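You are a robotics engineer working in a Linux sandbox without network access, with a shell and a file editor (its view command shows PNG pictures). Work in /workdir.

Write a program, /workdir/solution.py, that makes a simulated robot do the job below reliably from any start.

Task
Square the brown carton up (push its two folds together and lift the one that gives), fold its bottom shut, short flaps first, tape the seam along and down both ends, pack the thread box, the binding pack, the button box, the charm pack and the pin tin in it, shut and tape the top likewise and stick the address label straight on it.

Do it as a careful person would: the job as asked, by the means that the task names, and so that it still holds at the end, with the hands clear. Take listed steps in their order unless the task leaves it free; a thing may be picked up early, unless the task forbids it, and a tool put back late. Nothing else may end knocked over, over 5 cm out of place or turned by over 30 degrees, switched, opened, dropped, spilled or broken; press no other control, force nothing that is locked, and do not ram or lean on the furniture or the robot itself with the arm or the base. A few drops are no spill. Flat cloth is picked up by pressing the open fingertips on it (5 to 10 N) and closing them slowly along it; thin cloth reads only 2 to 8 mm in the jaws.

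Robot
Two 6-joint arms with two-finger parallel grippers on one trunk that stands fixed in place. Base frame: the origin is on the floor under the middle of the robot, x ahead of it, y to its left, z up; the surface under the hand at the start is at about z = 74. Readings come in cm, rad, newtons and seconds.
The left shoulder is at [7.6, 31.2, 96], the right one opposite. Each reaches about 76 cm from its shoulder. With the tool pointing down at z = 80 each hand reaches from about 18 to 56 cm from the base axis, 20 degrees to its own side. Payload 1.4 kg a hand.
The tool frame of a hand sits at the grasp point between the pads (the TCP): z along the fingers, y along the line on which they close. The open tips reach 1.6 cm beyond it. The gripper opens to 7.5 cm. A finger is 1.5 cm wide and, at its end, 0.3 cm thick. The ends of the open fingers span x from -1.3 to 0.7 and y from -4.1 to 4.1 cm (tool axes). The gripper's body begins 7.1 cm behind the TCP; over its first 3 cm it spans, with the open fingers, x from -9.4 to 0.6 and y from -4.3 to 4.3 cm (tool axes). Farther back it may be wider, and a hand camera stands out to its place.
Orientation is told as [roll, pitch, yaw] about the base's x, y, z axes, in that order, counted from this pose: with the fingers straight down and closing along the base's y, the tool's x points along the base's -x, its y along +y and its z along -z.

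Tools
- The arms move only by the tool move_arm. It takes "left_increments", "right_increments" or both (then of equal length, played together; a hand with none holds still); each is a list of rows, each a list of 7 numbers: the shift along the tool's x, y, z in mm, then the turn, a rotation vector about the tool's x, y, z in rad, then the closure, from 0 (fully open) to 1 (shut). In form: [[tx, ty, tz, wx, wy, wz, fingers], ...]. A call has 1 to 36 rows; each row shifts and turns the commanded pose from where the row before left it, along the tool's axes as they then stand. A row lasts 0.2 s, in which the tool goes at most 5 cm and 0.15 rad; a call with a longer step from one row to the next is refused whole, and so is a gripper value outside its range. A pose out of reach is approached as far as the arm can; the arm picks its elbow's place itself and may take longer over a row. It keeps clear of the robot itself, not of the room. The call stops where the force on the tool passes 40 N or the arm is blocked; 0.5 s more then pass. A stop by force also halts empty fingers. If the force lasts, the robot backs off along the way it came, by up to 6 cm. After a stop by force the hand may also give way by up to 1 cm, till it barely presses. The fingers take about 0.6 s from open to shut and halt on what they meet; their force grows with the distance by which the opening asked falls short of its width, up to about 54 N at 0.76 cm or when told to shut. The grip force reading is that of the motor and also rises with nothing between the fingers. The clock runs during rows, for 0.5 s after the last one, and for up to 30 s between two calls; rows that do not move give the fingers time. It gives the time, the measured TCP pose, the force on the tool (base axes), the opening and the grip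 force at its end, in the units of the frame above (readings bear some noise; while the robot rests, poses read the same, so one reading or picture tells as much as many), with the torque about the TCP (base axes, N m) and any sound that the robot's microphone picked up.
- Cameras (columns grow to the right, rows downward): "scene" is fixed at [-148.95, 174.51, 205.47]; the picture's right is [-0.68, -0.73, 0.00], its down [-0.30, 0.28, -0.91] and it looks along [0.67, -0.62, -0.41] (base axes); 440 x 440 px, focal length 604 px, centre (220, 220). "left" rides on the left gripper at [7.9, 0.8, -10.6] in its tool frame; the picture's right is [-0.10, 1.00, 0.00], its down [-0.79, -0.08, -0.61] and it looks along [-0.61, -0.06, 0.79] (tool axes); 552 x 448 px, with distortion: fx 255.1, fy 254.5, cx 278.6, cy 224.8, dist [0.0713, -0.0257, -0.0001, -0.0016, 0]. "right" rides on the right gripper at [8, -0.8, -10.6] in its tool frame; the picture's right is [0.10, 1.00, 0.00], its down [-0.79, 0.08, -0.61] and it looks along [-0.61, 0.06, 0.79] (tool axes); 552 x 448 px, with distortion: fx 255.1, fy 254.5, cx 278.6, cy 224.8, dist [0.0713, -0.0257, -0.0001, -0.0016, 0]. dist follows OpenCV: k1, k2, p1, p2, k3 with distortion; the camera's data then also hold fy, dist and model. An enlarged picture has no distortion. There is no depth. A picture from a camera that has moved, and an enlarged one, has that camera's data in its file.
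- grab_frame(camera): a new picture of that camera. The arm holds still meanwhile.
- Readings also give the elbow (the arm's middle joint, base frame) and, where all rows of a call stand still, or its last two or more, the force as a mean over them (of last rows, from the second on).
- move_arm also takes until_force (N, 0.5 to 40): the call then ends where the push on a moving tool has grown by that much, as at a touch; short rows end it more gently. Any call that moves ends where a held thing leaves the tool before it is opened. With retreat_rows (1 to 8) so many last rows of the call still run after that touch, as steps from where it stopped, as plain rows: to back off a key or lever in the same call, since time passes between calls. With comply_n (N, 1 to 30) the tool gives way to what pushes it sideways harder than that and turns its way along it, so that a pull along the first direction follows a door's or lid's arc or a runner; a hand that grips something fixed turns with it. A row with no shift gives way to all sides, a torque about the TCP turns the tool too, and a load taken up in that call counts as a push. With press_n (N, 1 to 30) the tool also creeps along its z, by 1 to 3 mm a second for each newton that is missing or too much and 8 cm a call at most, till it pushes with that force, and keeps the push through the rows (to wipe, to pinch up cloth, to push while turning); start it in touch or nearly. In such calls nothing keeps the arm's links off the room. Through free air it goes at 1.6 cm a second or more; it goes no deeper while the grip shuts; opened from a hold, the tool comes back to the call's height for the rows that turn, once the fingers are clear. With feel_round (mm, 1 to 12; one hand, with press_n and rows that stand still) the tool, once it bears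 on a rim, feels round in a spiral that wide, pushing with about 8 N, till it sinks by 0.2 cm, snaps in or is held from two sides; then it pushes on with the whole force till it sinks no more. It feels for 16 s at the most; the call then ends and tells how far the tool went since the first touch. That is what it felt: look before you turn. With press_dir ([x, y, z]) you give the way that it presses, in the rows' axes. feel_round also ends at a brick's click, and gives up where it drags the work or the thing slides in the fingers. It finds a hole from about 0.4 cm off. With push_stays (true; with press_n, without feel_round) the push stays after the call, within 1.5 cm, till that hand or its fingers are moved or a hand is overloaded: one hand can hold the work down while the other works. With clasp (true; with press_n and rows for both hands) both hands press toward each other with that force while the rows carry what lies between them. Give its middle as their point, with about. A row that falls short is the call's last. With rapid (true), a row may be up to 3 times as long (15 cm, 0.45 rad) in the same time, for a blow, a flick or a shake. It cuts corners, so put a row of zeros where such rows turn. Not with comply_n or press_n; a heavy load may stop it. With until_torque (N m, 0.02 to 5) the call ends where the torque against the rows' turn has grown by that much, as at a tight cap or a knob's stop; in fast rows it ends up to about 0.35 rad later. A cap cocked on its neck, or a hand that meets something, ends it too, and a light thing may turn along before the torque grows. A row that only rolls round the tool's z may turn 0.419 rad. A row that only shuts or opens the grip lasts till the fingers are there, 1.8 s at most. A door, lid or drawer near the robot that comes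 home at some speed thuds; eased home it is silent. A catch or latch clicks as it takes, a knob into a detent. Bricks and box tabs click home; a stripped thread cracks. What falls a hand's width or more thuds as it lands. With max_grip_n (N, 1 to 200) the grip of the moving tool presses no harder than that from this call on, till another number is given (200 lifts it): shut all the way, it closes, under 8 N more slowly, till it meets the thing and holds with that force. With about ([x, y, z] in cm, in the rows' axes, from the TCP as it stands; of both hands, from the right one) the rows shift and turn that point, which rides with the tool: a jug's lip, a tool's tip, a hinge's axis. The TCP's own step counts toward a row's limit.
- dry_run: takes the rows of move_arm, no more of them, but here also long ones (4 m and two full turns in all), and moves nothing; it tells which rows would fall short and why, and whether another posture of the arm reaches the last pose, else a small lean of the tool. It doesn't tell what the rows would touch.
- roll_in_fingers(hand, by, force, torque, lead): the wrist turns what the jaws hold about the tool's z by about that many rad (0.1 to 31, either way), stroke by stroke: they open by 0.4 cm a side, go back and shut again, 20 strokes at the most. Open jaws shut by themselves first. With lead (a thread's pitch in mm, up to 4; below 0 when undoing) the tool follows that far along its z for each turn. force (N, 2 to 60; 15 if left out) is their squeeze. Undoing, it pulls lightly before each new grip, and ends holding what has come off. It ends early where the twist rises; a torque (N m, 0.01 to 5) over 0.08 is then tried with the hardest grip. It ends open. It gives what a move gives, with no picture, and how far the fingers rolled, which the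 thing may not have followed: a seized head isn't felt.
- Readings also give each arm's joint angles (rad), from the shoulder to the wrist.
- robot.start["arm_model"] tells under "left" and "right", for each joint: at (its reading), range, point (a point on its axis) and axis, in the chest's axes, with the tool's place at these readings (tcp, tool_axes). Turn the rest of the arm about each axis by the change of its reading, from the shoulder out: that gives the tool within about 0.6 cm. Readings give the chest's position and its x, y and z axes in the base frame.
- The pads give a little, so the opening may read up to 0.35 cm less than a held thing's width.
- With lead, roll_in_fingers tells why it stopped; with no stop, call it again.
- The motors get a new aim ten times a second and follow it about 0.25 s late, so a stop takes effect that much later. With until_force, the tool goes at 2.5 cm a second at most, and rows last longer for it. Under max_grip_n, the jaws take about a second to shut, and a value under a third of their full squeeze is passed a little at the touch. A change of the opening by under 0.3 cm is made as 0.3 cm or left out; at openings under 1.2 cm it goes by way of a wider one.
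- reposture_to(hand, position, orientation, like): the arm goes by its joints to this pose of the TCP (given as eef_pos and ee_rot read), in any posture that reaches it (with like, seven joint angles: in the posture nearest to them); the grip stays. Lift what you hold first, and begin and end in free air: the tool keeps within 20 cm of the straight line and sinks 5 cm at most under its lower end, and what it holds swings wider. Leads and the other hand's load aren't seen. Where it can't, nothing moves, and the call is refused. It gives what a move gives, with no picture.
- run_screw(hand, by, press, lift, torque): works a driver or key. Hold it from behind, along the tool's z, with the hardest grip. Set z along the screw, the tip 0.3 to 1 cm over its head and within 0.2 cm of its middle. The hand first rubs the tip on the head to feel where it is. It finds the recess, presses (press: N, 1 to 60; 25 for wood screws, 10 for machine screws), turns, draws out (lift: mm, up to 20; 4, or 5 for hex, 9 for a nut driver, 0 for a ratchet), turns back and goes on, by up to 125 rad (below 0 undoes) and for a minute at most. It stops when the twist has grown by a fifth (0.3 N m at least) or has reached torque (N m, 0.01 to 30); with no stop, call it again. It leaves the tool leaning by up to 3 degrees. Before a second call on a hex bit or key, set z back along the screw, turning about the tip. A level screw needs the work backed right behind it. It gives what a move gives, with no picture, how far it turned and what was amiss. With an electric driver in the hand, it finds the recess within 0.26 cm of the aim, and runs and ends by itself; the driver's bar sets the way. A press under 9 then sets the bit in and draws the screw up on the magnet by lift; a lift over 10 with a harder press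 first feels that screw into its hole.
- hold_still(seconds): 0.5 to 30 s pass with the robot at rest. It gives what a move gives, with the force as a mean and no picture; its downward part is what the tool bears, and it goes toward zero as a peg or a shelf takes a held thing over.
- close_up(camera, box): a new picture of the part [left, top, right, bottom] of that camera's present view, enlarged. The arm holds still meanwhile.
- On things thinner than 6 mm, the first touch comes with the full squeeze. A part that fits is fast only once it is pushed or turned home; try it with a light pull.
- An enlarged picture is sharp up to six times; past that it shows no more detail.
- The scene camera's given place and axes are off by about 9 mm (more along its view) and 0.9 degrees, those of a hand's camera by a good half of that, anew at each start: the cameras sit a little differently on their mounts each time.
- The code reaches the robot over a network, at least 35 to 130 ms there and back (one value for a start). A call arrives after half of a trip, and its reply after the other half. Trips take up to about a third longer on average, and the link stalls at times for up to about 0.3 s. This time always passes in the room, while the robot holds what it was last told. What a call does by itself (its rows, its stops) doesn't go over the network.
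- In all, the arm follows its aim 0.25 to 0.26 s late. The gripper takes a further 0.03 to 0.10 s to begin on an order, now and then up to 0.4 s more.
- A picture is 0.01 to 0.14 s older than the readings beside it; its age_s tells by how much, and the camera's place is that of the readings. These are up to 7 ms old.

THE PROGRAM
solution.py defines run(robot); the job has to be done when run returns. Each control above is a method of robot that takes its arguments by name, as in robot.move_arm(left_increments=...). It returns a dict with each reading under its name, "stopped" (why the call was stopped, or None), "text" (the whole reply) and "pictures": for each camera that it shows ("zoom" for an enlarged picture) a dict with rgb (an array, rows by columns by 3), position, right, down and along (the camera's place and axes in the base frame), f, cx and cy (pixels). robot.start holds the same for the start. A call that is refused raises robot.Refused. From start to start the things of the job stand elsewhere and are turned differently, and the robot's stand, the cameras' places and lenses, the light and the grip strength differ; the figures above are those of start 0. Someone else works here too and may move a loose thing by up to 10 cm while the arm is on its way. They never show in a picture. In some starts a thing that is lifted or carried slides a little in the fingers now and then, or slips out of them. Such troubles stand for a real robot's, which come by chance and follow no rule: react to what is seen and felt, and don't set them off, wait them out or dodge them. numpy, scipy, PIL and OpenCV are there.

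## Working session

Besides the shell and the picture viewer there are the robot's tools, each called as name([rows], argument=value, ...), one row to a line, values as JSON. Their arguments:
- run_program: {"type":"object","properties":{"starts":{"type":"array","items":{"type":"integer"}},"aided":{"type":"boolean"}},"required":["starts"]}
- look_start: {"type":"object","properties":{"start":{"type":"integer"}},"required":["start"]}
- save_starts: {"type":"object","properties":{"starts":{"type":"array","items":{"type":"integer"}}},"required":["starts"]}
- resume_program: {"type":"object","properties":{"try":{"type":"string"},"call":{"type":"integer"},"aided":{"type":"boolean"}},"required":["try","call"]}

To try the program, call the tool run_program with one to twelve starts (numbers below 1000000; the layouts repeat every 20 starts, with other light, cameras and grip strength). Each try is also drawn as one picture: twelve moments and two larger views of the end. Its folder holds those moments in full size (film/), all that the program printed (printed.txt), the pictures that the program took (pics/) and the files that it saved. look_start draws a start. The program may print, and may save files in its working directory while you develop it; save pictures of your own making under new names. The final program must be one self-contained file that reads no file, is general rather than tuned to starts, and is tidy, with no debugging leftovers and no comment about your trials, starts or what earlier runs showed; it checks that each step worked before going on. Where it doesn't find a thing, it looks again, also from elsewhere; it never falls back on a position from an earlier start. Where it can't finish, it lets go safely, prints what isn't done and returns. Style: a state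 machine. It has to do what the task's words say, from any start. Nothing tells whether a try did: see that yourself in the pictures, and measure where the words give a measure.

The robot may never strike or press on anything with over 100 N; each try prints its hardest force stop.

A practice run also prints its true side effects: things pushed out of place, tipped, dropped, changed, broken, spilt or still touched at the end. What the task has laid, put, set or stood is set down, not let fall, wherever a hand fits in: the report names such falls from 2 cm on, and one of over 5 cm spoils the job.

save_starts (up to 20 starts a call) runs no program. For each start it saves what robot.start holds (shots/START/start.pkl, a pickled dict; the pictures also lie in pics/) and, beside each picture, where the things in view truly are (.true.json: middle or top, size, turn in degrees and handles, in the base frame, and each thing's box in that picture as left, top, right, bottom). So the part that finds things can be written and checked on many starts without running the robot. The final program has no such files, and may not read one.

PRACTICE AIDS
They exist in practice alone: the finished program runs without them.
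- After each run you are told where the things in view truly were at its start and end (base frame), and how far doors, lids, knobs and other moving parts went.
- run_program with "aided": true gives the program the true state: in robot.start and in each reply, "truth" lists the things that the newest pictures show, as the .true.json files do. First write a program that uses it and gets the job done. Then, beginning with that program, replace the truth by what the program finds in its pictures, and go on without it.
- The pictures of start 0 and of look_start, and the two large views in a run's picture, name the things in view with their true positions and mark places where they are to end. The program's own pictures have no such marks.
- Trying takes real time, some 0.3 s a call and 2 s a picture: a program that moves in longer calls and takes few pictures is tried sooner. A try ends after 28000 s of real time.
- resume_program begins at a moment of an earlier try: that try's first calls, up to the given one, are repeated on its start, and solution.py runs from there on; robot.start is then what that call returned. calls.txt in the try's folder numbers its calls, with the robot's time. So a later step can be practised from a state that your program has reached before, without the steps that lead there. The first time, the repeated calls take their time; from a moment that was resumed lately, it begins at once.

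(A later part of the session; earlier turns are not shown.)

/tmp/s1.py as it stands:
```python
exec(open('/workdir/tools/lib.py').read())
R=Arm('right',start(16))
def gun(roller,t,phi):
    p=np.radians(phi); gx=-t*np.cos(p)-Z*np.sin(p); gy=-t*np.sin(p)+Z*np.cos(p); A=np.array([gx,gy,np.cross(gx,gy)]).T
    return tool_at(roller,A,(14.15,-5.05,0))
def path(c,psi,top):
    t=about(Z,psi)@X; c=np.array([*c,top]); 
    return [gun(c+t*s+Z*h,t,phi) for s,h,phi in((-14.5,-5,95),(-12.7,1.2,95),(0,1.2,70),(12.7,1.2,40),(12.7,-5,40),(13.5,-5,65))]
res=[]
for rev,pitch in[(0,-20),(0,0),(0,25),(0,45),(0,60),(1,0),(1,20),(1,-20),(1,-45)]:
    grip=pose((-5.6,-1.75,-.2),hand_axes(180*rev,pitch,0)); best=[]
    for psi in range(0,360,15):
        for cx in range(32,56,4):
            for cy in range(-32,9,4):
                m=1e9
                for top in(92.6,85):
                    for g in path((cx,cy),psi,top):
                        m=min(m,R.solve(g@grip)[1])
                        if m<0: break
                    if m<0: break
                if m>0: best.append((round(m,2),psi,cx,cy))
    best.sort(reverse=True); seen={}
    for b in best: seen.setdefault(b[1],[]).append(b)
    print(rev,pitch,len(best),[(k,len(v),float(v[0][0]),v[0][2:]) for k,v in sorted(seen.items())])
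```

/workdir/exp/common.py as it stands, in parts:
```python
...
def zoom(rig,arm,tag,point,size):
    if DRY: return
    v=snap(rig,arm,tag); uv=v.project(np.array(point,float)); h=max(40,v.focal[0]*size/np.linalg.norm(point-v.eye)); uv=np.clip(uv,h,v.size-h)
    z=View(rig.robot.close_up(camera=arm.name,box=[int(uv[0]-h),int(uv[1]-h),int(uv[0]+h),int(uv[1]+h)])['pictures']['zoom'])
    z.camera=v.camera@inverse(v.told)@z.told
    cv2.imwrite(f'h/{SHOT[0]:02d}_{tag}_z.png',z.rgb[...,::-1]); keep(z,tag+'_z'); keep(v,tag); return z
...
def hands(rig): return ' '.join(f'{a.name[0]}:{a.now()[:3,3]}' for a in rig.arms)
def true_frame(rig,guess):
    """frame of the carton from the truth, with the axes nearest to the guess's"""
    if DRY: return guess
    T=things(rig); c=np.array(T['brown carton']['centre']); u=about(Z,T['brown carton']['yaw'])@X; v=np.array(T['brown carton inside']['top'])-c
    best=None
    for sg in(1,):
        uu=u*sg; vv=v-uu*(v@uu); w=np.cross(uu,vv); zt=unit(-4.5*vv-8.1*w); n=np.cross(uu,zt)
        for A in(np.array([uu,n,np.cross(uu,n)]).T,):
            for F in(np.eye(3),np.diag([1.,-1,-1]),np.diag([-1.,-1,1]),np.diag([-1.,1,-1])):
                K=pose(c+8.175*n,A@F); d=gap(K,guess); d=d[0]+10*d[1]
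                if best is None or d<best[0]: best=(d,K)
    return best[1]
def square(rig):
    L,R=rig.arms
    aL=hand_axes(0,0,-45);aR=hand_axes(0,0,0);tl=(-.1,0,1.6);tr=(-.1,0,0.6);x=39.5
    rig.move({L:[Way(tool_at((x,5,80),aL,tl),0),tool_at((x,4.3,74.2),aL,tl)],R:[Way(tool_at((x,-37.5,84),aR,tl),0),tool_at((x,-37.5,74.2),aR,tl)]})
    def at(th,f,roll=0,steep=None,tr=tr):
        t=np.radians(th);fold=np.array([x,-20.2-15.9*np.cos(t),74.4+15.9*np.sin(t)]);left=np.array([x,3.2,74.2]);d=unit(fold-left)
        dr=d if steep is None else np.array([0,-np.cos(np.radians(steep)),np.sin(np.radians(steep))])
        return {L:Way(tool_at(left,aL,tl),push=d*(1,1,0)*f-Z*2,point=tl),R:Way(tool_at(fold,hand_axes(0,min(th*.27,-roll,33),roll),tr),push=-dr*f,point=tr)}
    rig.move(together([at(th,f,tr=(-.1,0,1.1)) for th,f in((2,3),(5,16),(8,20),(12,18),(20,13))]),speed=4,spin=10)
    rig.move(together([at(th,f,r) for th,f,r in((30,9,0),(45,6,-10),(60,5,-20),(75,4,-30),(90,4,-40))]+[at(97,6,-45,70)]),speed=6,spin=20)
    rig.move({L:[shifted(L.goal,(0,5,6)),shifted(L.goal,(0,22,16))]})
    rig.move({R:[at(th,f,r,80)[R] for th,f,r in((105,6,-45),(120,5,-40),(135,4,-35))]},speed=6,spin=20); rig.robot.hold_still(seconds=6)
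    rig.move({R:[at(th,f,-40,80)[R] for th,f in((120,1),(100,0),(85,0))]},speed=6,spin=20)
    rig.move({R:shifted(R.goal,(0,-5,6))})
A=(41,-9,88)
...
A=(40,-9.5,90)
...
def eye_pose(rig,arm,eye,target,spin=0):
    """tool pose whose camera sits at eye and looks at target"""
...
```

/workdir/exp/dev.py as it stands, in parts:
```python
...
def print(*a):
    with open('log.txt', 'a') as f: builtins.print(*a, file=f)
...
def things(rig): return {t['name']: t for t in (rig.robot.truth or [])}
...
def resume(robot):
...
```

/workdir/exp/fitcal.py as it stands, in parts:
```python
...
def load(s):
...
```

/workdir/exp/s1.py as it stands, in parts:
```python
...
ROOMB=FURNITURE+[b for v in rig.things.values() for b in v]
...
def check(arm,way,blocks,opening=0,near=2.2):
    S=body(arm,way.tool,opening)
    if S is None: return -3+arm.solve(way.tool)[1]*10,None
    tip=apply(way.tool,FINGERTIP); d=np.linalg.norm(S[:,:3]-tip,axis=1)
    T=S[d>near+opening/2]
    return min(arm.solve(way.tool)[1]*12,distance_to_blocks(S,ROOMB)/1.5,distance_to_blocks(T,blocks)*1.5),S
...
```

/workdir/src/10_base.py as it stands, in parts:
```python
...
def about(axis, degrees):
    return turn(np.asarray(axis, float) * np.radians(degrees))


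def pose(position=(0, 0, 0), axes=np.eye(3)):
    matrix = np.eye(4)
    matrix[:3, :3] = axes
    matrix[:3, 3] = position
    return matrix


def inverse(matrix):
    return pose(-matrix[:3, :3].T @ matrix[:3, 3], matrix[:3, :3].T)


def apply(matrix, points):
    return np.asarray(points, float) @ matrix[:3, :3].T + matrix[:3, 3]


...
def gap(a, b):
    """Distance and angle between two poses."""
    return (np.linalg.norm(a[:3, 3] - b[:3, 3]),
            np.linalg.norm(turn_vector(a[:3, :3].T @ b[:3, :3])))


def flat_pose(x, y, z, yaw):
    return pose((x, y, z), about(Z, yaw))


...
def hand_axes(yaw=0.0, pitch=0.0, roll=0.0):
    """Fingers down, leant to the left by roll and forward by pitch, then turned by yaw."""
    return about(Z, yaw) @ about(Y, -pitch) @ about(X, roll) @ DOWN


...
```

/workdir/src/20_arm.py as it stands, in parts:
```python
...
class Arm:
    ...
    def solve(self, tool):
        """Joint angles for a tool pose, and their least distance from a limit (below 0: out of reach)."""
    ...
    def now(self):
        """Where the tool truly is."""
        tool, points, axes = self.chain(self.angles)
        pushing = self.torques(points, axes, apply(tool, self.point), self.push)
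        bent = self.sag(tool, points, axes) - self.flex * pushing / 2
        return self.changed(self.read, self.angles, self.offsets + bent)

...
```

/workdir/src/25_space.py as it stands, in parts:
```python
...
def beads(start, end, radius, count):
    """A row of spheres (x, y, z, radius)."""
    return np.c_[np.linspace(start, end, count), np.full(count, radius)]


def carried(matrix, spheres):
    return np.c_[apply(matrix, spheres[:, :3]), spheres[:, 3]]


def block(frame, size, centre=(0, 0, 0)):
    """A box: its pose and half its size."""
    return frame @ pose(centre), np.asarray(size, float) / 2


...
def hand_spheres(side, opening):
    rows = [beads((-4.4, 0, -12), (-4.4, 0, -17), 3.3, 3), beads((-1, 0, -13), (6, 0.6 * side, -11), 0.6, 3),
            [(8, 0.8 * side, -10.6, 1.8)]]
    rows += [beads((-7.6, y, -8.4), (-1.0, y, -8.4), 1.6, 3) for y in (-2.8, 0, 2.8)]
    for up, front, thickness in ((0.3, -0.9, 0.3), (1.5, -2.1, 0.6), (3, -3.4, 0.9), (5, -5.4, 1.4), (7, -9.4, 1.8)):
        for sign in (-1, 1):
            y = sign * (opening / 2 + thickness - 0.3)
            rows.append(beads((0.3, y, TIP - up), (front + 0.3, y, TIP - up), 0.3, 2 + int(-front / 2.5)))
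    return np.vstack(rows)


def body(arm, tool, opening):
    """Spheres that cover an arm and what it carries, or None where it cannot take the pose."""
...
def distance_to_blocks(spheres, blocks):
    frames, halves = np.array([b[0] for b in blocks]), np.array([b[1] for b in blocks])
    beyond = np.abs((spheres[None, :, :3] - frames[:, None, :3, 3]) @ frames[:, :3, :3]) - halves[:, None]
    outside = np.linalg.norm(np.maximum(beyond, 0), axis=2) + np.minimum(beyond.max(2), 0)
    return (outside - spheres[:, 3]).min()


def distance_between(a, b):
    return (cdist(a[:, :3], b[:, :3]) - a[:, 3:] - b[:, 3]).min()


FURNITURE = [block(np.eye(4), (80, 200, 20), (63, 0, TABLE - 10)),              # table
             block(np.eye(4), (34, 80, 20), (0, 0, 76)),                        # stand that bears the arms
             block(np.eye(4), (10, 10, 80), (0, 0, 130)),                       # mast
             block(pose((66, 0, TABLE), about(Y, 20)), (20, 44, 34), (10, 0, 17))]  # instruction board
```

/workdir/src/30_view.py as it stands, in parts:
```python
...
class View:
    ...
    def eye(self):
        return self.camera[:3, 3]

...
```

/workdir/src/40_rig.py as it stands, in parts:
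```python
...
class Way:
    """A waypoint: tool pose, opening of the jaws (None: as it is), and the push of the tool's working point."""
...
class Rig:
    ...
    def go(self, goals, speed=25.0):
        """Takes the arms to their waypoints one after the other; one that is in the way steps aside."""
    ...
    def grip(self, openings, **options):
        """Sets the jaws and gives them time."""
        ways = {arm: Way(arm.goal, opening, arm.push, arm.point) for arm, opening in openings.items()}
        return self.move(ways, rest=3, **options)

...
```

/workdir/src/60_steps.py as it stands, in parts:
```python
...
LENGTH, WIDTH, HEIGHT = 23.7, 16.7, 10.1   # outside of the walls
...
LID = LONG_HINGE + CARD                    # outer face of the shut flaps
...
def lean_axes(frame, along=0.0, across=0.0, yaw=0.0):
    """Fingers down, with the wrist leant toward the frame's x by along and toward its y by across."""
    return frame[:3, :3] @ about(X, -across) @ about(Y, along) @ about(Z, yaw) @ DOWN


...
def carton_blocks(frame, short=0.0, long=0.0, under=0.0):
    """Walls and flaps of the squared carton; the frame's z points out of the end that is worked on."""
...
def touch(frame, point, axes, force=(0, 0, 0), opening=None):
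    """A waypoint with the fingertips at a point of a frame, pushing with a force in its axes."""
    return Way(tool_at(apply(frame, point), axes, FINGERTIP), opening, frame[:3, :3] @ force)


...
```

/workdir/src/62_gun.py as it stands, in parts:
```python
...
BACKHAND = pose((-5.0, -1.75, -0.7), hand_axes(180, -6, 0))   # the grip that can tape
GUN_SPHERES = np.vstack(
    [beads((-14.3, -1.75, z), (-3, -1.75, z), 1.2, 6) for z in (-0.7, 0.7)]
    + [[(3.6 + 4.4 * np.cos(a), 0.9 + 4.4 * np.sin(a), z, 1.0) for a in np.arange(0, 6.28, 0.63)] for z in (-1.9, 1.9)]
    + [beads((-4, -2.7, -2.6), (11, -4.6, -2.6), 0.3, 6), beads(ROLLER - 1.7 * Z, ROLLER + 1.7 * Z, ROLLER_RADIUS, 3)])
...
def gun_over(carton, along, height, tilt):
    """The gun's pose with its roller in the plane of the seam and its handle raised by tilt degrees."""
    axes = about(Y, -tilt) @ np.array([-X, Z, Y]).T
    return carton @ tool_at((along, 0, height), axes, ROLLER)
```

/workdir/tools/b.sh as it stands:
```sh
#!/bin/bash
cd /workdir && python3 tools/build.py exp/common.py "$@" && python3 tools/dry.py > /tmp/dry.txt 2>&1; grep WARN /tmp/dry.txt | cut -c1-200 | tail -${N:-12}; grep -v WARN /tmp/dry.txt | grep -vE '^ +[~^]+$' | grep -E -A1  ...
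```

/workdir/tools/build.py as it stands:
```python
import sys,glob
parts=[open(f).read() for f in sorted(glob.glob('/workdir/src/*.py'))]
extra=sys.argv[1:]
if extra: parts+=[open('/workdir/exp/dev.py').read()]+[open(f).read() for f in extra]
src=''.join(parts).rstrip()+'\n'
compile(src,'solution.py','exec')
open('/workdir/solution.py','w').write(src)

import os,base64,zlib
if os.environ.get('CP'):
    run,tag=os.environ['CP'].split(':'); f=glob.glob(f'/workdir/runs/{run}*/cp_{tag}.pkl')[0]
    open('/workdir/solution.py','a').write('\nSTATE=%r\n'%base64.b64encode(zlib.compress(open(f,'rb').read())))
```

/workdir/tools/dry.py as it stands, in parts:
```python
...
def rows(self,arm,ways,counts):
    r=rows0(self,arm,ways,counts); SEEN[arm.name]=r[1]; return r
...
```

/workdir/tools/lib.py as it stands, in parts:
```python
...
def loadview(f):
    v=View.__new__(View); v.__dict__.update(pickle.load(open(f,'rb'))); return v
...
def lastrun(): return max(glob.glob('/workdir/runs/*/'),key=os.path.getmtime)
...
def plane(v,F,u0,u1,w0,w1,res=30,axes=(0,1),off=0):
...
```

```bash
cd /workdir; python3 - <<'E'
s=open('exp/common.py').read()
a=s.index("def true_frame"); b=s.index("def square(")
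s=s[:a]+'''def true_frame(rig,guess):
    """frame of the carton from the truth, with the axes nearest to the guess's"""
    if DRY: return guess
    T=things(rig)['brown carton']; c=np.array(T['centre']); u=about(Z,T['yaw'])@X; best=None
    for sg in(1,-1):
        n=about(u,sg*T['tilt'])@Z; A=np.array([u,n,np.cross(u,n)]).T
        for F in(np.eye(3),np.diag([1.,-1,-1]),np.diag([-1.,-1,1]),np.diag([-1.,1,-1])):
            K=pose(c+8.175*n,A@F); d=gap(K,guess); d=d[0]+10*d[1]
            if best is None or d<best[0]: best=(d,K)
    return best[1]
'''+s[b:]
open('exp/common.py','w').write(s)
E
cat > exp/e24.py <<'E'
def run(robot):
    rig,v=resume(robot); L,R=rig.arms; K=v['K']; rig.things['carton']=carton_blocks(K,90,90)
    for tag,yaw in(('a',-90),('b',0)):
        T=pose((28,14,100),hand_axes(yaw,20 if yaw==0 else 0,0)); rig.go({L:Way(T,7.5)})
        c=apply(T,(-2,0,-6)); rig.go({R:Way(eye_pose(rig,R,c+(0,-30,1),c),7.5)})
        for o in (7.5,4.5,0):
            rig.grip({L:o}); z=zoom(rig,R,f'{tag}{o}',c,13)
            if z: pickle.dump(L.now(),open(f'k/T{tag}{o}.pkl','wb'))
E
CP=040:taped tools/b.sh exp/e24.py; cat /tmp/dry/log.txt
```

```text
dry ok, t=24
eye 3.899679174670384
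eye 5.192193078485831
```

resume_program(try="040_start16", call=165, aided=true)

```text
start 16: the program ran to its end; ended at 341 s after 22 calls; force stops 0; side effects: none; picture: runs/043_start16/film.png
truly, at the start (base frame, cm): brown carton middle [39.5, -8.5, 74.2], turned -90.0 degrees; thread box middle [56.0, 25.0, 76.1], turned -90.0 degrees; brown carton inside top [35.0, -8.5, 82.3], turned -90.0 degrees; binding pack middle [47.0, 25.0, 75.6], turned -90.0 degrees; button box middle [38.0, 26.0, 75.9], turned -90.0 degrees; charm pack middle [53.0, 14.3, 75.8], turned -90.0 degrees; pin tin middle [41.0, 14.5, 75.7], turned -90.0 degrees; address label middle [59.9, -31.0, 81.5], turned -90.0 degrees; brown carton front bottom flap middle [30.4, -8.5, 74.2], turned to 0.0 degrees (shut 90.0, open 0.0); brown carton left bottom flap middle [30.8, -5.0, 74.8], turned to 0.0 degrees (shut 90.0, open 0.0); brown carton left wall middle [39.5, -5.0, 74.8], turned to 2.0 degrees (shut 90.0, open 0.0); brown carton back bottom flap middle [30.4, -24.5, 75.1], turned to 0.0 degrees (shut 90.0, open 0.0); order board middle [47.0, 20.5, 74.3], turned -90.0 degrees; brown carton back wall middle [39.5, -24.5, 75.1], turned to 178.0 degrees (shut 90.0, open 0.0); brown carton right bottom flap middle [30.8, -28.0, 74.5], turned to -0.0 degrees (shut 90.0, open 0.0); brown carton right wall middle [39.5, -28.0, 74.5], turned to 2.0 degrees (shut 90.0, open 0.0)
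truly, at the end (base frame, cm): brown carton middle [39.4, -15.6, 87.1], turned -34.0 degrees; thread box middle [56.0, 25.0, 76.1], turned -90.0 degrees; brown carton inside top [44.0, -8.8, 91.6], turned -34.0 degrees; binding pack middle [47.0, 25.0, 75.6], turned -90.0 degrees; button box middle [38.0, 26.0, 75.9], turned -90.0 degrees; charm pack middle [53.0, 14.3, 75.8], turned -90.0 degrees; pin tin middle [41.0, 14.5, 75.7], turned -90.0 degrees; address label middle [59.9, -31.0, 81.5], turned -90.0 degrees; brown carton left wall middle [34.6, -2.3, 87.1], turned to 88.6 degrees (shut 90.0, open 0.0); brown carton front bottom flap middle [41.7, -12.2, 92.2], turned to 90.2 degrees (shut 90.0, open 0.0); brown carton back bottom flap middle [46.7, -5.6, 92.2], turned to 90.3 degrees (shut 90.0, open 0.0); brown carton left top flap middle [34.6, -2.3, 78.4], turned to -0.0 degrees (shut 90.0, open 0.0); order board middle [47.0, 20.5, 74.3], turned -90.0 degrees; brown carton back top flap middle [48.9, -2.4, 78.0], turned to 1.8 degrees (shut 90.0, open 0.0); brown carton front top flap middle [39.5, -15.5, 78.0], turned to 0.5 degrees (shut 90.0, open 0.0); brown carton right wall middle [53.9, -15.5, 87.1], turned to 88.6 degrees (shut 90.0, open 0.0)
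truly, parts that move: brown carton front bottom flap turns from 90 (shut) to 0 (open) degrees: 0 at the start, 0 to 90.2 on the way, 90.2 at the end; brown carton left bottom flap turns from 90 (shut) to 0 (open) degrees: 0 at the start, 0 to 0 on the way, 0 at the end; brown carton left wall turns from 90 (shut) to 0 (open) degrees: 2 at the start, 2 to 88.6 on the way, 88.6 at the end; brown carton back bottom flap turns from 90 (shut) to 0 (open) degrees: 0 at the start, 0 to 90.3 on the way, 90.3 at the end; brown carton back wall turns from 90 (shut) to 0 (open) degrees: 178 at the start, 178 to 178 on the way, 178 at the end; brown carton right bottom flap turns from 90 (shut) to 0 (open) degrees: -0 at the start, -0 to -0 on the way, -0 at the end; brown carton right wall turns from 90 (shut) to 0 (open) degrees: 2 at the start, 2 to 88.6 on the way, 88.6 at the end; brown carton front top flap turns from 90 (shut) to 0 (open) degrees: 0.5 at the start, 0.5 to 0.5 on the way, 0.5 at the end
```

```bash
cd /workdir; cat > /tmp/h.py <<'E'
exec(open('/workdir/tools/lib.py').read())
D=lastrun(); rows=[]
for tag in 'ab':
    row=[]
    for o in (7.5,4.5,0):
        v=loadview(f'{D}k/{tag}{o}_z.pkl'); T=pickle.load(open(f'{D}k/T{tag}{o}.pkl','rb'))
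        F=T@pose(axes=np.diag([-1.,1,-1]))
        row.append(plane(v,F,-10,10,-3,19,22,(1,2),4) if tag=='a' else plane(v,F,-10,10,-3,19,22,(0,2),0))
    rows.append(np.hstack(row))
cv2.imwrite('/workdir/v/a.png',np.vstack(rows))
E
python3 /tmp/h.py
```

```text
(no output)
```

View /workdir/v/a.png

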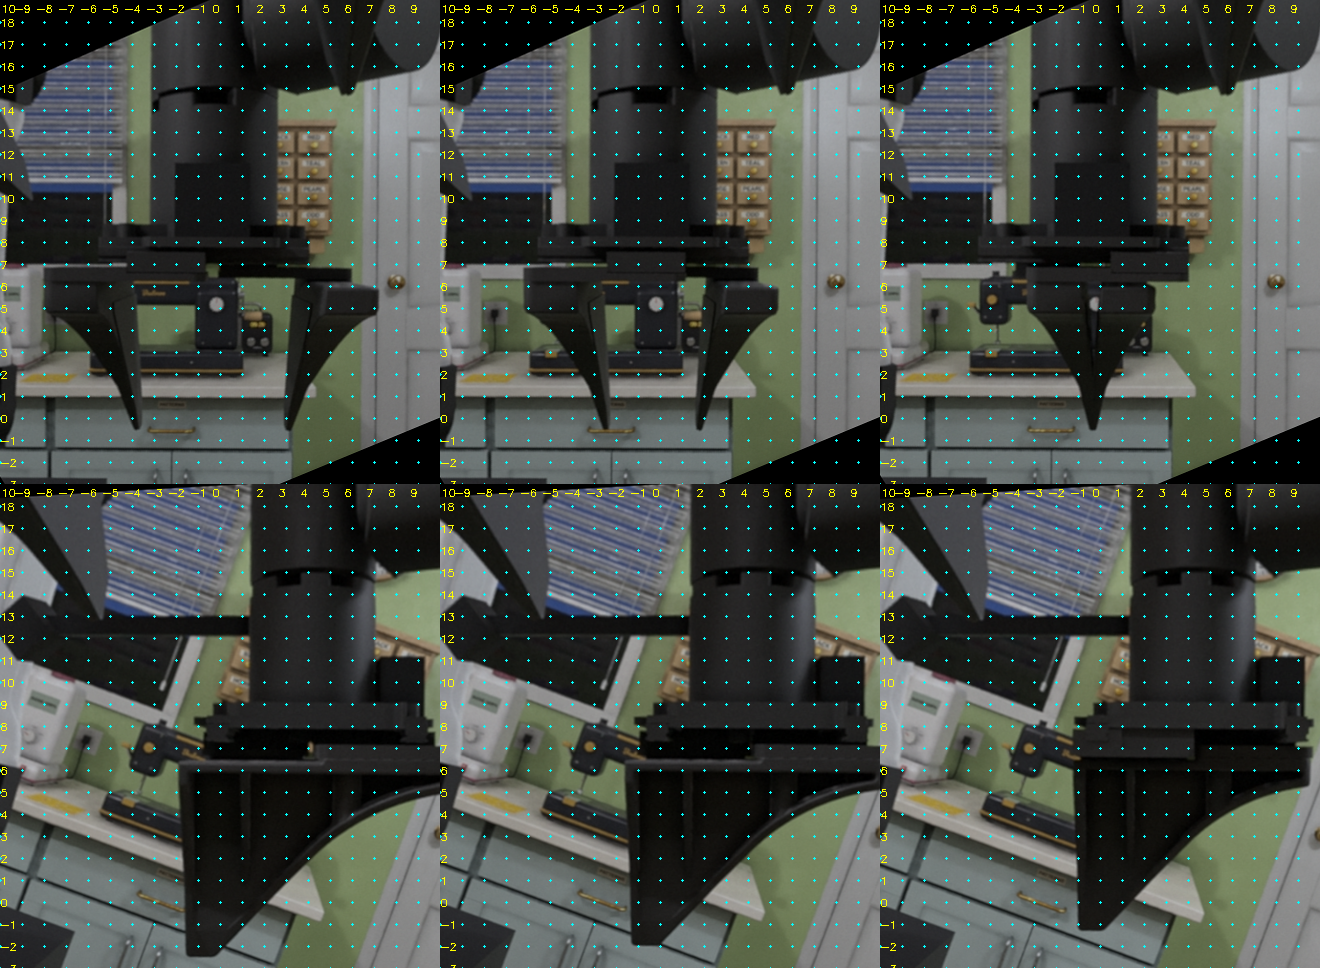

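```bash
cd /workdir
python3 - <<'E'
s=open('src/25_space.py').read()
s=s.replace("""    for up, front, thickness in ((0.3, -0.9, 0.3), (1.5, -2.1, 0.6), (3, -3.4, 0.9), (5, -5.4, 1.4), (7, -9.4, 1.8)):""",
"""    for up, front, thickness in ((0.3, -1.2, 0.3), (1.6, -2, 0.55), (3.4, -3.5, 1), (5.2, -5.4, 1.6), (7, -9.4, 2.5)):""")
s=s.replace("beads((-4.4, 0, -12), (-4.4, 0, -17), 3.3, 3)","beads((-4.4, 0, -12), (-4.4, 0, -17), 3.1, 3)")
open('src/25_space.py','w').write(s)
E
cat > exp/s16.py <<'E'
exec(open('/workdir/exp/s1.py').read())
for _f in sorted(glob.glob('/workdir/src/25*.py')): exec(open(_f).read())
import sys
rig.things.pop('items'); ROOMB=FURNITURE[1:]+[b for v in rig.things.values() for b in v]
def place(K,s,y,flip,pitch,roll,yaw=0,z=77):
    A=K[:3,:3]@hand_axes(180*(1-flip)+yaw,pitch,roll); return pose((*apply(K,(s,y,0))[:2],z),A)
def val(B,T,op):
    m=L.solve(T)[1]; S=body(L,T,op)
    if S is None: return -2+m*5,m,0
    d=distance_to_blocks(S,B)
    return min(m*12,d),m,d
for P in ((31,-5.3,90),(31,-6.5,75),(31,-6.5,105),(33,-6.5,130)):
  K=flat_pose(P[0],P[1],79.45,P[2]); B=carton_blocks(K,0,0,90); B=[b for b in B if b[0][2,3]>76]
  for flip in(0,1) if P[2]<80 else (0,):
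    print(P,flip)
    for y in(3,2,-2,-3,-3.8):
        row=[]
        for s in(-5,-2,0,2,3.5,5):
            best=max((*val(B,place(K,s,y,flip,p,r),6),p,r) for p in range(-30,31,5) for r in np.arange(0,17,4)*-np.sign(y)*(1-2*flip) if abs(p*(1-2*flip)+s*5)<16)
            row.append('%4.1f(%.2f %4.1f;%3d,%3d)'%best)
        print('  %4.1f'%y,' '.join(row))
E
python3 exp/s16.py
```

```text
(31, -5.3, 90) 0
   3.0  0.4(1.07  0.4; 30,-12)  0.7(0.79  0.7; 15,-12)  0.3(0.66  0.3;  5, -8) -0.3(0.66 -0.3;  0, -4) -0.4(0.26 -0.4;-10,-16) -0.4(0.26 -0.4;-15,-12)
   2.0  0.8(1.19  0.8; 30, -4)  1.3(0.84  1.3; 15, -8)  0.5(0.78  0.5;  5,  0) -0.3(0.71 -0.3;  0,  0) -0.6(0.30 -0.6;-10,-12) -0.4(0.24 -0.4;-15,-12)
  -2.0  0.8(1.18  0.8; 30,  4)  1.3(1.17  1.3; 15, 16)  0.8(0.92  0.8;  5, 12) -0.3(0.92 -0.3;  0, 16) -0.8(0.51 -0.8;-10,  4) -0.6(0.43 -0.6;-15,  4)
  -3.0  0.4(1.25  0.4; 30, 12)  1.2(1.14  1.2; 15, 16)  0.8(0.97  0.8;  5, 16) -0.3(0.91 -0.3;  0, 16) -0.7(0.49 -0.7;-10,  4) -0.6(0.49 -0.6;-15,  8)
  -3.8  0.2(1.27  0.2; 30, 16)  0.4(1.00  0.4; 10, 16)  0.4(0.96  0.4;  5, 16) -0.3(0.90 -0.3;  0, 16) -0.8(0.55 -0.8;-10,  8) -0.5(0.48 -0.5;-15,  8)
(31, -6.5, 75) 0
   3.0  0.3(1.04  0.3; 30, -8)  0.3(0.76  0.3; 15, -8)  0.3(0.60  0.3;  5, -8) -0.0(0.45 -0.0; -5, -8)  0.1(0.39  0.1;-10, -8) -0.3(0.42 -0.3;-15, -4)
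   2.0  0.8(1.10  0.8; 30, -4)  0.9(0.83  0.9; 15, -4)  0.8(0.66  0.8;  5, -4) -0.1(0.51 -0.1; -5, -4)  0.1(0.45  0.1;-10, -4) -0.3(0.48 -0.3;-15,  0)
  -2.0  0.8(1.09  0.8; 30,  4)  1.3(1.16  1.3; 15, 16)  0.8(1.03  0.8;  5, 16)  0.1(0.69  0.1; -5,  8)  0.1(0.63  0.1;-10,  8) -0.3(0.58 -0.3;-15,  8)
  -3.0  0.4(1.19  0.4; 30, 12)  1.2(1.12  1.2; 15, 16)  0.8(1.01  0.8;  5, 16)  0.2(0.76  0.2; -5, 12)  0.1(0.71  0.1;-10, 12) -0.3(0.65 -0.3;-15, 12)
  -3.8  0.2(1.22  0.2; 30, 16)  0.4(1.17  0.4; 20, 16)  0.4(0.99  0.4;  5, 16)  0.3(0.85  0.3; -5, 16)  0.1(0.79  0.1;-10, 16) -0.3(0.64 -0.3;-15, 12)
(31, -6.5, 75) 1
   3.0 -2.0(-0.00  0.0;-30, 16) -1.9(0.01  0.0;-20, 16) -2.1(-0.01  0.0;-15, 12) -2.1(-0.02  0.0; -5, 16) -2.4(-0.08  0.0;  5, 16) -2.5(-0.10  0.0; 10, 16)
   2.0 -1.9(0.01  0.0;-30, 16) -1.9(0.01  0.0;-25, 12) -2.0(0.00  0.0;-15, 12) -2.0(-0.00  0.0; -5, 16) -2.3(-0.07  0.0;  5, 16) -2.4(-0.09  0.0; 10, 16)
  -2.0 -2.6(-0.12  0.0;-30,  0) -2.3(-0.06  0.0;-25,  0) -2.2(-0.04  0.0;-15,  0) -2.2(-0.04  0.0; -5,  0) -2.4(-0.07  0.0;  5,  0) -2.4(-0.08  0.0; 10,  0)
  -3.0 -2.6(-0.11  0.0;-30,  0) -2.2(-0.05  0.0;-25,  0) -2.2(-0.03  0.0;-15,  0) -2.2(-0.03  0.0; -5,  0) -2.3(-0.06  0.0;  5,  0) -2.3(-0.07  0.0; 10,  0)
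  -3.8 -2.5(-0.10  0.0;-30,  0) -2.2(-0.04  0.0;-25,  0) -2.1(-0.02  0.0;-15,  0) -2.1(-0.02  0.0; -5,  0) -2.3(-0.05  0.0;  5,  0) -2.3(-0.06  0.0; 10,  0)
(31, -6.5, 105) 0
   3.0  0.4(1.11  0.4; 30,-12)  0.9(0.81  0.9; 15,-16)  0.1(0.72  0.1; 10,-16) -0.3(0.54 -0.3;  0,-12) -0.8(0.57 -0.8; -5,  0) -0.9(0.18 -0.9;-15,-16)
   2.0  0.8(1.17  0.8; 30, -4)  1.3(0.89  1.3; 15, -8)  0.1(0.73  0.1;  5,  0) -0.3(0.52 -0.3;  0,-12) -0.8(0.56 -0.8; -5,  0) -0.8(0.15 -0.8;-15,-16)
  -2.0  0.8(1.15  0.8; 30,  4)  1.3(1.03  1.3; 15, 16)  0.3(0.73  0.3;  5,  4) -0.3(0.77 -0.3;  0, 16) -0.8(0.56 -0.8; -5,  4) -1.2(0.27 -1.2;-15,  0)
  -3.0  0.4(1.18  0.4; 30, 12)  1.2(1.02  1.2; 15, 16)  0.3(0.76  0.3;  5,  8) -0.3(0.76 -0.3;  0, 16) -0.8(0.54 -0.8; -5,  4) -1.1(0.25 -1.1;-15,  0)
  -3.8  0.2(1.19  0.2; 30, 16)  0.4(1.00  0.4; 15, 16)  0.1(0.84  0.1;  5, 16) -0.3(0.76 -0.3;  0, 16) -0.8(0.53 -0.8; -5,  4) -1.2(0.30 -1.2;-15,  4)
(33, -6.5, 130) 0
   3.0  0.4(1.09  0.4; 30,-12)  1.2(0.87  1.2; 15,-16)  0.1(0.85  0.1; 10,-16) -0.3(0.59 -0.3;  0, -8) -0.8(0.47 -0.8; -5,  0) -1.3(0.37 -1.3;-10,  0)
   2.0  0.8(1.09  0.8; 30, -4)  1.3(0.87  1.3; 15,-12)  0.1(0.84  0.1; 10,-16) -0.3(0.57 -0.3;  0,  0) -0.8(0.47 -0.8; -5,  0) -1.3(0.38 -1.3;-10,  0)
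  -2.0  0.8(1.10  0.8; 30,  4)  1.2(0.85  1.2; 15, 12)  0.0(0.79  0.0; 10, 16) -0.3(0.57 -0.3;  0,  4) -0.8(0.48 -0.8; -5,  4) -1.3(0.18 -1.3;-15, 16)
  -3.0  0.4(1.08  0.4; 30, 12)  1.1(0.84  1.1; 15, 16)  0.0(0.80  0.0; 10, 16) -0.3(0.58 -0.3;  0,  4) -0.8(0.48 -0.8; -5,  4) -1.3(0.20 -1.3;-15, 16)
  -3.8  0.2(1.07  0.2; 30, 16)  0.4(0.99  0.4; 20, 16)  0.0(0.81  0.0; 10, 16) -0.3(0.58 -0.3;  0,  4) -0.8(0.48 -0.8; -5,  4) -1.3(0.21 -1.3;-15, 16)
```

```bash
cd /workdir; cat > exp/s17.py <<'E'
exec(open('/workdir/exp/s1.py').read())
for _f in sorted(glob.glob('/workdir/src/25*.py')): exec(open(_f).read())
rig.things.pop('gun'); rig.things.pop('items'); rig.things['feeder']=[block(np.eye(4),(14.5,12,7.6),(61.3,-31,77.8))]
ROOMB=FURNITURE+[b for v in rig.things.values() for b in v]
E=LENGTH/2+1.2;T=LID+1.2
def tape(K):
    out=[];names=[]; grip=BACKHAND; R.cargo=carried(inverse(grip),GUN_SPHERES); B=carton_blocks(K,90,90,90)
    wl=touch(K,(1.8,-6.3,LID+.4),lean_axes(K,16,-47,173)); c,SL=check(L,wl,B); out.append(c); names.append('L')
    if SL is None: return -5,'L'
    for s,h,t in((-E-2,LID-6.5,96),(-E,T,95),(0,T,70),(6,T,55),(E,T,43),(E,LID-6.4,42),(E+.5,LID-6.4,57),(E+3,LID-6,55)):
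        g=gun_over(K,s,h,t)@grip; S=body(R,g,2.2); m=R.solve(g)[1]
        if S is None: out.append(-3+m*10); names.append('r%d'%s); continue
        out+=[m*14,distance_to_blocks(S,ROOMB[1:])/1.3,(distance_between(S,SL)-1)/2.2 if s>=0 else 9]; names+=['m%d'%s,'room%d'%s,'arms%d'%s]
        c=apply(g,(8,-.8,-10.6)); out.append(max(c[0]-21,c[2]-88)); names.append('cam')
    return min(out),names[int(np.argmin(out))]
def place(K,s,y,pitch,roll,z=77): return pose((*apply(K,(s,y,0))[:2],z),K[:3,:3]@hand_axes(180,pitch,roll))
def val(B,T,op):
    m=L.solve(T)[1]; S=body(L,T,op)
    return -2+m*5 if S is None else min(m*12,distance_to_blocks(S,B))
for P in ((44,-8.8,145),(42,-7,145),(41,-7,140),(40,-7,135),(40,-6.5,145),(38,-7,130),(42,-6,155),(40,-8,125),(38,-7,140)):
    K=flat_pose(P[0],P[1],79.45,P[2]); B=[b for b in carton_blocks(K,0,0,90) if b[0][2,3]>76]
    print(P,'tape %.1f %s'%tape(K))
    for y in(3,-3):
        print('    ',y,' '.join('%d:%4.1f(%3d,%3d)'%(s,*max((val(B,place(K,s,y,p,r),6),p,r) for p in range(0,36,3) for r in np.array([8,12,16])*-np.sign(y))) for s in(-5,-4,-3,-2,-1,0)))
E
python3 exp/s17.py
```

```text
(44, -8.8, 145) tape 1.2 arms0
     3 -5: 0.7( 33,-12) -4: 1.2( 30,-16) -3: 1.2( 24,-16) -2: 1.0( 18,-16) -1: 0.3( 15,-16) 0:-0.6( 15,-16)
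     -3 -5: 0.7( 33, 12) -4: 1.2( 30, 16) -3: 1.2( 24, 16) -2: 0.5( 21, 16) -1:-0.2( 18, 12) 0:-0.8( 15, 12)
(42, -7, 145) tape 0.3 room13
     3 -5: 0.7( 33,-12) -4: 1.2( 30,-16) -3: 1.2( 24,-16) -2: 1.2( 15,-16) -1: 0.8( 12,-16) 0: 0.2(  9,-16)
     -3 -5: 0.7( 33, 12) -4: 1.2( 30, 16) -3: 1.2( 24, 16) -2: 1.0( 15, 16) -1: 0.7( 12, 12) 0: 0.2(  9, 12)
(41, -7, 140) tape -0.2 room13
     3 -5: 0.7( 33,-12) -4: 1.2( 33,-16) -3: 1.2( 24,-16) -2: 1.2( 15,-16) -1: 0.8( 12,-16) 0: 0.3(  6, -8)
     -3 -5: 0.7( 33, 12) -4: 1.2( 33, 16) -3: 1.2( 24, 16) -2: 1.0( 15, 16) -1: 0.7( 12, 16) 0: 0.2(  9, 16)
(40, -7, 135) tape -0.9 room13
     3 -5: 0.7( 33,-12) -4: 1.2( 33,-16) -3: 1.2( 24,-16) -2: 1.2( 15,-16) -1: 0.8( 12,-16) 0: 0.2(  9,-16)
     -3 -5: 0.7( 33, 12) -4: 1.2( 33, 16) -3: 1.2( 24, 16) -2: 1.1( 15, 16) -1: 0.7( 12, 16) 0: 0.2(  9, 16)
(40, -6.5, 145) tape -1.1 room13
     3 -5: 0.7( 33,-12) -4: 1.2( 30,-16) -3: 1.2( 24,-16) -2: 1.2( 15,-16) -1: 0.8( 12,-16) 0: 0.3(  6, -8)
     -3 -5: 0.7( 33, 12) -4: 1.2( 33, 16) -3: 1.2( 24, 16) -2: 1.0( 15, 16) -1: 0.7( 12, 16) 0: 0.2(  9, 16)
(38, -7, 130) tape -1.5 room13
     3 -5: 0.7( 33,-12) -4: 1.2( 33,-16) -3: 1.2( 24,-16) -2: 1.2( 15,-16) -1: 0.8( 12,-16) 0: 0.2(  9,-16)
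     -3 -5: 0.7( 33, 12) -4: 1.2( 33, 16) -3: 1.2( 24, 16) -2: 1.2( 15, 16) -1: 0.7( 12, 16) 0: 0.2(  6,  8)
(42, -6, 155) tape 0.8 room13
     3 -5: 0.7( 33,-12) -4: 1.2( 30,-16) -3: 1.2( 24,-16) -2: 1.2( 15,-16) -1: 0.8( 12,-16) 0: 0.6(  6,-12)
     -3 -5: 0.7( 33, 12) -4: 1.2( 30, 16) -3: 1.2( 24, 16) -2: 0.9( 15, 16) -1: 0.7( 12, 16) 0: 0.2(  6,  8)
(40, -8, 125) tape -5.0 L
     3 -5: 0.7( 33,-12) -4: 1.2( 30,-16) -3: 1.2( 24,-16) -2: 1.0( 15,-16) -1: 0.8( 12,-16) 0: 0.2(  9,-16)
     -3 -5: 0.7( 33, 12) -4: 1.2( 33, 16) -3: 1.2( 24, 16) -2: 1.2( 15, 16) -1: 0.7( 12, 16) 0: 0.3(  6,  8)
(38, -7, 140) tape -2.3 room13
     3 -5: 0.7( 33,-12) -4: 1.2( 33,-16) -3: 1.2( 24,-16) -2: 1.2( 15,-16) -1: 0.8( 12,-16) 0: 0.3(  6, -8)
     -3 -5: 0.7( 33, 12) -4: 1.2( 33, 16) -3: 1.2( 24, 16) -2: 1.0( 15, 16) -1: 0.7( 12, 16) 0: 0.2(  9, 16)
```

```bash
cd /workdir; cat > exp/s18.py <<'E'
exec(open('/workdir/exp/s1.py').read())
for _f in sorted(glob.glob('/workdir/src/25*.py')): exec(open(_f).read())
def place(K,s,y,z,pitch,roll): return pose((*apply(K,(s,y,0))[:2],z),K[:3,:3]@hand_axes(180,pitch,roll))
def val(B,T,op):
    m=L.solve(T)[1]; S=body(L,T,op)
    return (m,-9 if S is None else distance_to_blocks(S,B))
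for P in ((44,-8.8,145),(43,-7.5,150),(42.3,-6.5,153)):
    K=flat_pose(P[0],P[1],79.45,P[2]); B=[b for b in carton_blocks(K,0,0,90) if b[0][2,3]>76]; print(P)
    for z in(98,95,92,89,86,83,80):
        print('  z',z,' '.join('%d:%.2f/%4.1f(%d)'%(s,*max(((*val(B,place(K,s,0,z,p,0),5.6),p) for p in range(10,56,3)),key=lambda v:min(v[0]*12,v[1]))) for s in(-6,-5,-4,-3,-2)))
    for y in(3.4,-3.4):
        print('  y',y,' '.join('%.1f:%.2f/%4.1f(%d)'%(s,*max(((*val(B,place(K,s,y,77.4,p,-14*np.sign(y)),5.8),p) for p in range(4,46,2)),key=lambda v:min(v[0]*12,v[1]))) for s in(-6,-5,-4,-2,-1.5,-1,-.5)))
E
python3 exp/s18.py; python3 - <<'E'
import json,glob
for s in range(20):
    try: 
        T={}
        for f in glob.glob(f'/workdir/shots/{s}/pics/*.true.json'):
            d=json.load(open(f)); d=d if isinstance(d,list) else d.get('things',d)
            for t in d: T[t['name']]=t
        print(s,' '.join(f"{n.split()[0]}({T[n]['centre'][0]},{T[n]['centre'][1]},{T[n]['yaw']:.0f})" for n in('order board','thread box','binding pack','button box','charm pack','pin tin') if n in T))
    except Exception as e: print(s,e)
E
```

```text
(44, -8.8, 145)
  z 98 -6:0.50/ 6.2(49) -5:0.59/ 5.7(49) -4:0.55/ 6.0(46) -3:0.51/ 6.4(43) -2:0.60/ 6.4(43)
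  z 95 -6:0.50/ 4.4(46) -5:0.46/ 4.4(43) -4:0.42/ 4.6(40) -3:0.38/ 4.9(37) -2:0.48/ 4.7(37)
  z 92 -6:0.34/ 3.6(40) -5:0.29/ 3.3(37) -4:0.24/ 3.3(34) -3:0.37/ 2.8(34) -2:0.32/ 3.2(31)
  z 89 -6:0.30/ 2.8(37) -5:0.25/ 2.3(34) -4:0.20/ 1.9(31) -3:0.14/ 1.7(28) -2:0.29/ 1.1(28)
  z 86 -6:0.24/ 2.7(34) -5:0.19/ 2.4(31) -4:0.13/ 1.7(28) -3:0.29/ 0.7(28) -2:0.24/-0.0(25)
  z 83 -6:0.80/ 2.5(46) -5:0.58/ 1.9(37) -4:0.25/ 1.7(28) -3:0.20/ 1.0(25) -2:0.15/ 0.3(22)
  z 80 -6:0.83/ 2.5(46) -5:0.62/ 1.9(37) -4:0.33/ 1.7(28) -3:0.29/ 1.0(25) -2:0.25/ 0.3(22)
  y 3.4 -6.0:0.73/ 0.7(42) -5.0:0.69/ 0.7(38) -4.0:0.77/ 0.7(38) -2.0:0.21/ 0.7(20) -1.5:0.15/ 0.5(18) -1.0:0.08/ 0.2(16) -0.5:0.18/-0.3(16)
  y -3.4 -6.0:0.67/ 0.7(42) -5.0:0.75/ 0.7(42) -4.0:0.83/ 0.7(42) -2.0:0.03/ 0.6(20) -1.5:0.15/ 0.1(20) -1.0:0.07/-0.1(18) -0.5:0.17/-0.6(18)
(43, -7.5, 150)
  z 98 -6:0.63/ 6.2(49) -5:0.59/ 6.4(46) -4:0.55/ 6.4(43) -3:0.63/ 6.4(43) -2:0.59/ 6.4(40)
  z 95 -6:0.63/ 4.4(46) -5:0.48/ 5.0(40) -4:0.43/ 5.0(37) -3:0.53/ 4.9(37) -2:0.49/ 5.0(34)
  z 92 -6:0.36/ 3.7(37) -5:0.32/ 3.9(34) -4:0.43/ 3.3(34) -3:0.39/ 3.5(31) -2:0.34/ 3.8(28)
  z 89 -6:0.33/ 2.8(34) -5:0.29/ 2.8(31) -4:0.24/ 2.4(28) -3:0.18/ 2.3(25) -2:0.32/ 1.7(25)
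  z 86 -6:0.44/ 2.7(34) -5:0.23/ 2.7(28) -4:0.18/ 2.0(25) -3:0.12/ 1.4(22) -2:0.05/ 1.0(19)
  z 83 -6:0.91/ 2.5(46) -5:0.71/ 1.9(37) -4:0.45/ 1.7(28) -3:0.25/ 1.3(22) -2:0.20/ 0.7(19)
  z 80 -6:0.94/ 2.5(46) -5:0.75/ 1.9(37) -4:0.51/ 1.7(28) -3:0.13/ 1.4(19) -2:0.07/ 1.1(16)
  y 3.4 -6.0:0.86/ 0.7(42) -5.0:0.93/ 0.7(42) -4.0:0.65/ 0.7(30) -2.0:0.24/ 0.7(16) -1.5:0.31/ 0.7(16) -1.0:0.12/ 0.7(12) -0.5:0.05/ 0.6(10)
  y -3.4 -6.0:0.78/ 0.7(42) -5.0:0.61/ 0.7(34) -4.0:0.69/ 0.7(34) -2.0:0.16/ 0.7(18) -1.5:0.10/ 0.6(16) -1.0:0.19/ 0.1(16) -0.5:0.13/-0.1(14)
(42.3, -6.5, 153)
  z 98 -6:0.60/ 6.4(46) -5:0.56/ 6.4(43) -4:0.64/ 6.4(43) -3:0.71/ 6.4(43) -2:0.67/ 6.4(40)
  z 95 -6:0.72/ 4.4(46) -5:0.45/ 5.0(37) -4:0.54/ 5.0(37) -3:0.50/ 5.0(34) -2:0.58/ 5.0(34)
  z 92 -6:0.34/ 3.7(34) -5:0.45/ 3.9(34) -4:0.41/ 4.0(31) -3:0.36/ 4.2(28) -2:0.47/ 3.8(28)
  z 89 -6:0.32/ 2.8(31) -5:0.27/ 2.9(28) -4:0.22/ 2.9(25) -3:0.35/ 2.3(25) -2:0.30/ 2.4(22)
  z 86 -6:0.67/ 2.7(37) -5:0.39/ 2.7(28) -4:0.35/ 2.0(25) -3:0.31/ 1.4(22) -2:0.26/ 1.0(19)
  z 83 -6:0.98/ 2.5(46) -5:0.80/ 1.9(37) -4:0.57/ 1.7(28) -3:0.24/ 1.4(19) -2:0.19/ 1.1(16)
  z 80 -6:1.01/ 2.5(46) -5:0.84/ 1.9(37) -4:0.62/ 1.7(28) -3:0.33/ 1.4(19) -2:0.29/ 1.1(16)
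  y 3.4 -6.0:0.99/ 0.7(44) -5.0:0.86/ 0.7(36) -4.0:0.93/ 0.7(36) -2.0:0.19/ 0.7(12) -1.5:0.47/ 0.7(16) -1.0:0.34/ 0.7(12) -0.5:0.16/ 0.7(8)
  y -3.4 -6.0:0.81/ 0.7(40) -5.0:0.70/ 0.7(34) -4.0:0.49/ 0.7(26) -2.0:0.21/ 0.7(16) -1.5:0.15/ 0.7(14) -1.0:0.09/ 0.7(12) -0.5:0.18/ 0.2(12)
0 order(48.4,20.2,-103) thread(58.1,22.6,-103) binding(49.4,24.6,-103) button(40.9,27.7,-103) charm(52.8,12.8,-103) pin(41.1,15.8,-103)
1 thread(56.9,26.5,-91) binding(47.9,26.6,-91) button(38.9,27.8,-91) charm(53.7,15.8,-91) pin(41.7,16.2,-91)
2 order(47.4,20.0,-89) thread(56.3,24.6,-89) binding(47.3,24.5,-89) button(38.3,25.4,-89) charm(53.4,13.9,-89) pin(41.4,14.0,-89)
3 thread(57.3,25.7,-94) binding(48.3,26.4,-94) button(39.4,28.1,-94) charm(53.5,15.3,-94) pin(41.6,16.4,-94)
4 order(47.0,20.5,-90) thread(56.0,25.0,-90) binding(47.0,25.0,-90) button(38.0,26.0,-90) charm(53.0,14.3,-90) pin(41.0,14.5,-90)
5 order(47.0,20.5,-90) thread(56.0,25.0,-90) binding(47.0,25.0,-90) button(38.0,26.0,-90) charm(53.0,14.3,-90) pin(41.0,14.5,-90)
6 thread(56.0,25.0,-90) binding(47.0,25.0,-90) button(38.0,26.0,-90) charm(53.0,14.3,-90) pin(41.0,14.5,-90)
7 order(46.2,19.3,-80) thread(54.3,25.2,-80) binding(45.4,23.7,-80) button(36.4,23.2,-80) charm(53.1,14.2,-80) pin(41.3,12.4,-80)
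8 thread(55.1,28.6,-83) binding(46.1,27.6,-83) button(37.1,27.5,-83) charm(53.3,17.6,-83) pin(41.4,16.4,-83)
9 order(47.9,22.8,-90) thread(56.9,27.2,-90) binding(47.9,27.3,-90) button(38.9,28.3,-90) charm(53.9,16.5,-90) pin(41.9,16.8,-90)
10 thread(56.0,25.0,-90) binding(47.0,25.0,-90) button(38.0,26.0,-90) charm(53.0,14.3,-90) pin(41.0,14.5,-90)
11 order(47.0,20.5,-90) thread(56.0,25.0,-90) binding(47.0,25.0,-90) button(38.0,26.0,-90) charm(53.0,14.3,-90) pin(41.0,14.5,-90)
12 thread(56.0,25.0,-90) binding(47.0,25.0,-90) button(38.0,26.0,-90) charm(53.0,14.3,-90) pin(41.0,14.5,-90)
13 order(47.0,20.5,-90) thread(56.0,25.0,-90) binding(47.0,25.0,-90) button(38.0,26.0,-90) charm(53.0,14.3,-90) pin(41.0,14.5,-90)
14 thread(56.0,25.0,-90) binding(47.0,25.0,-90) button(38.0,26.0,-90) charm(53.0,14.3,-90) pin(41.0,14.5,-90)
15 thread(56.0,25.0,-90) binding(47.0,25.0,-90) button(38.0,26.0,-90) charm(53.0,14.3,-90) pin(41.0,14.5,-90)
16 order(47.0,20.5,-90) thread(56.0,25.0,-90) binding(47.0,25.0,-90) button(38.0,26.0,-90) charm(53.0,14.3,-90) pin(41.0,14.5,-90)
17 thread(56.0,25.0,-90) binding(47.0,25.0,-90) button(38.0,26.0,-90) charm(53.0,14.3,-90) pin(41.0,14.5,-90)
18 thread(56.0,25.0,-90) binding(47.0,25.0,-90) button(38.0,26.0,-90) charm(53.0,14.3,-90) pin(41.0,14.5,-90)
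19 order(47.0,20.5,-90) thread(56.0,25.0,-90) binding(47.0,25.0,-90) button(38.0,26.0,-90) charm(53.0,14.3,-90) pin(41.0,14.5,-90)
```

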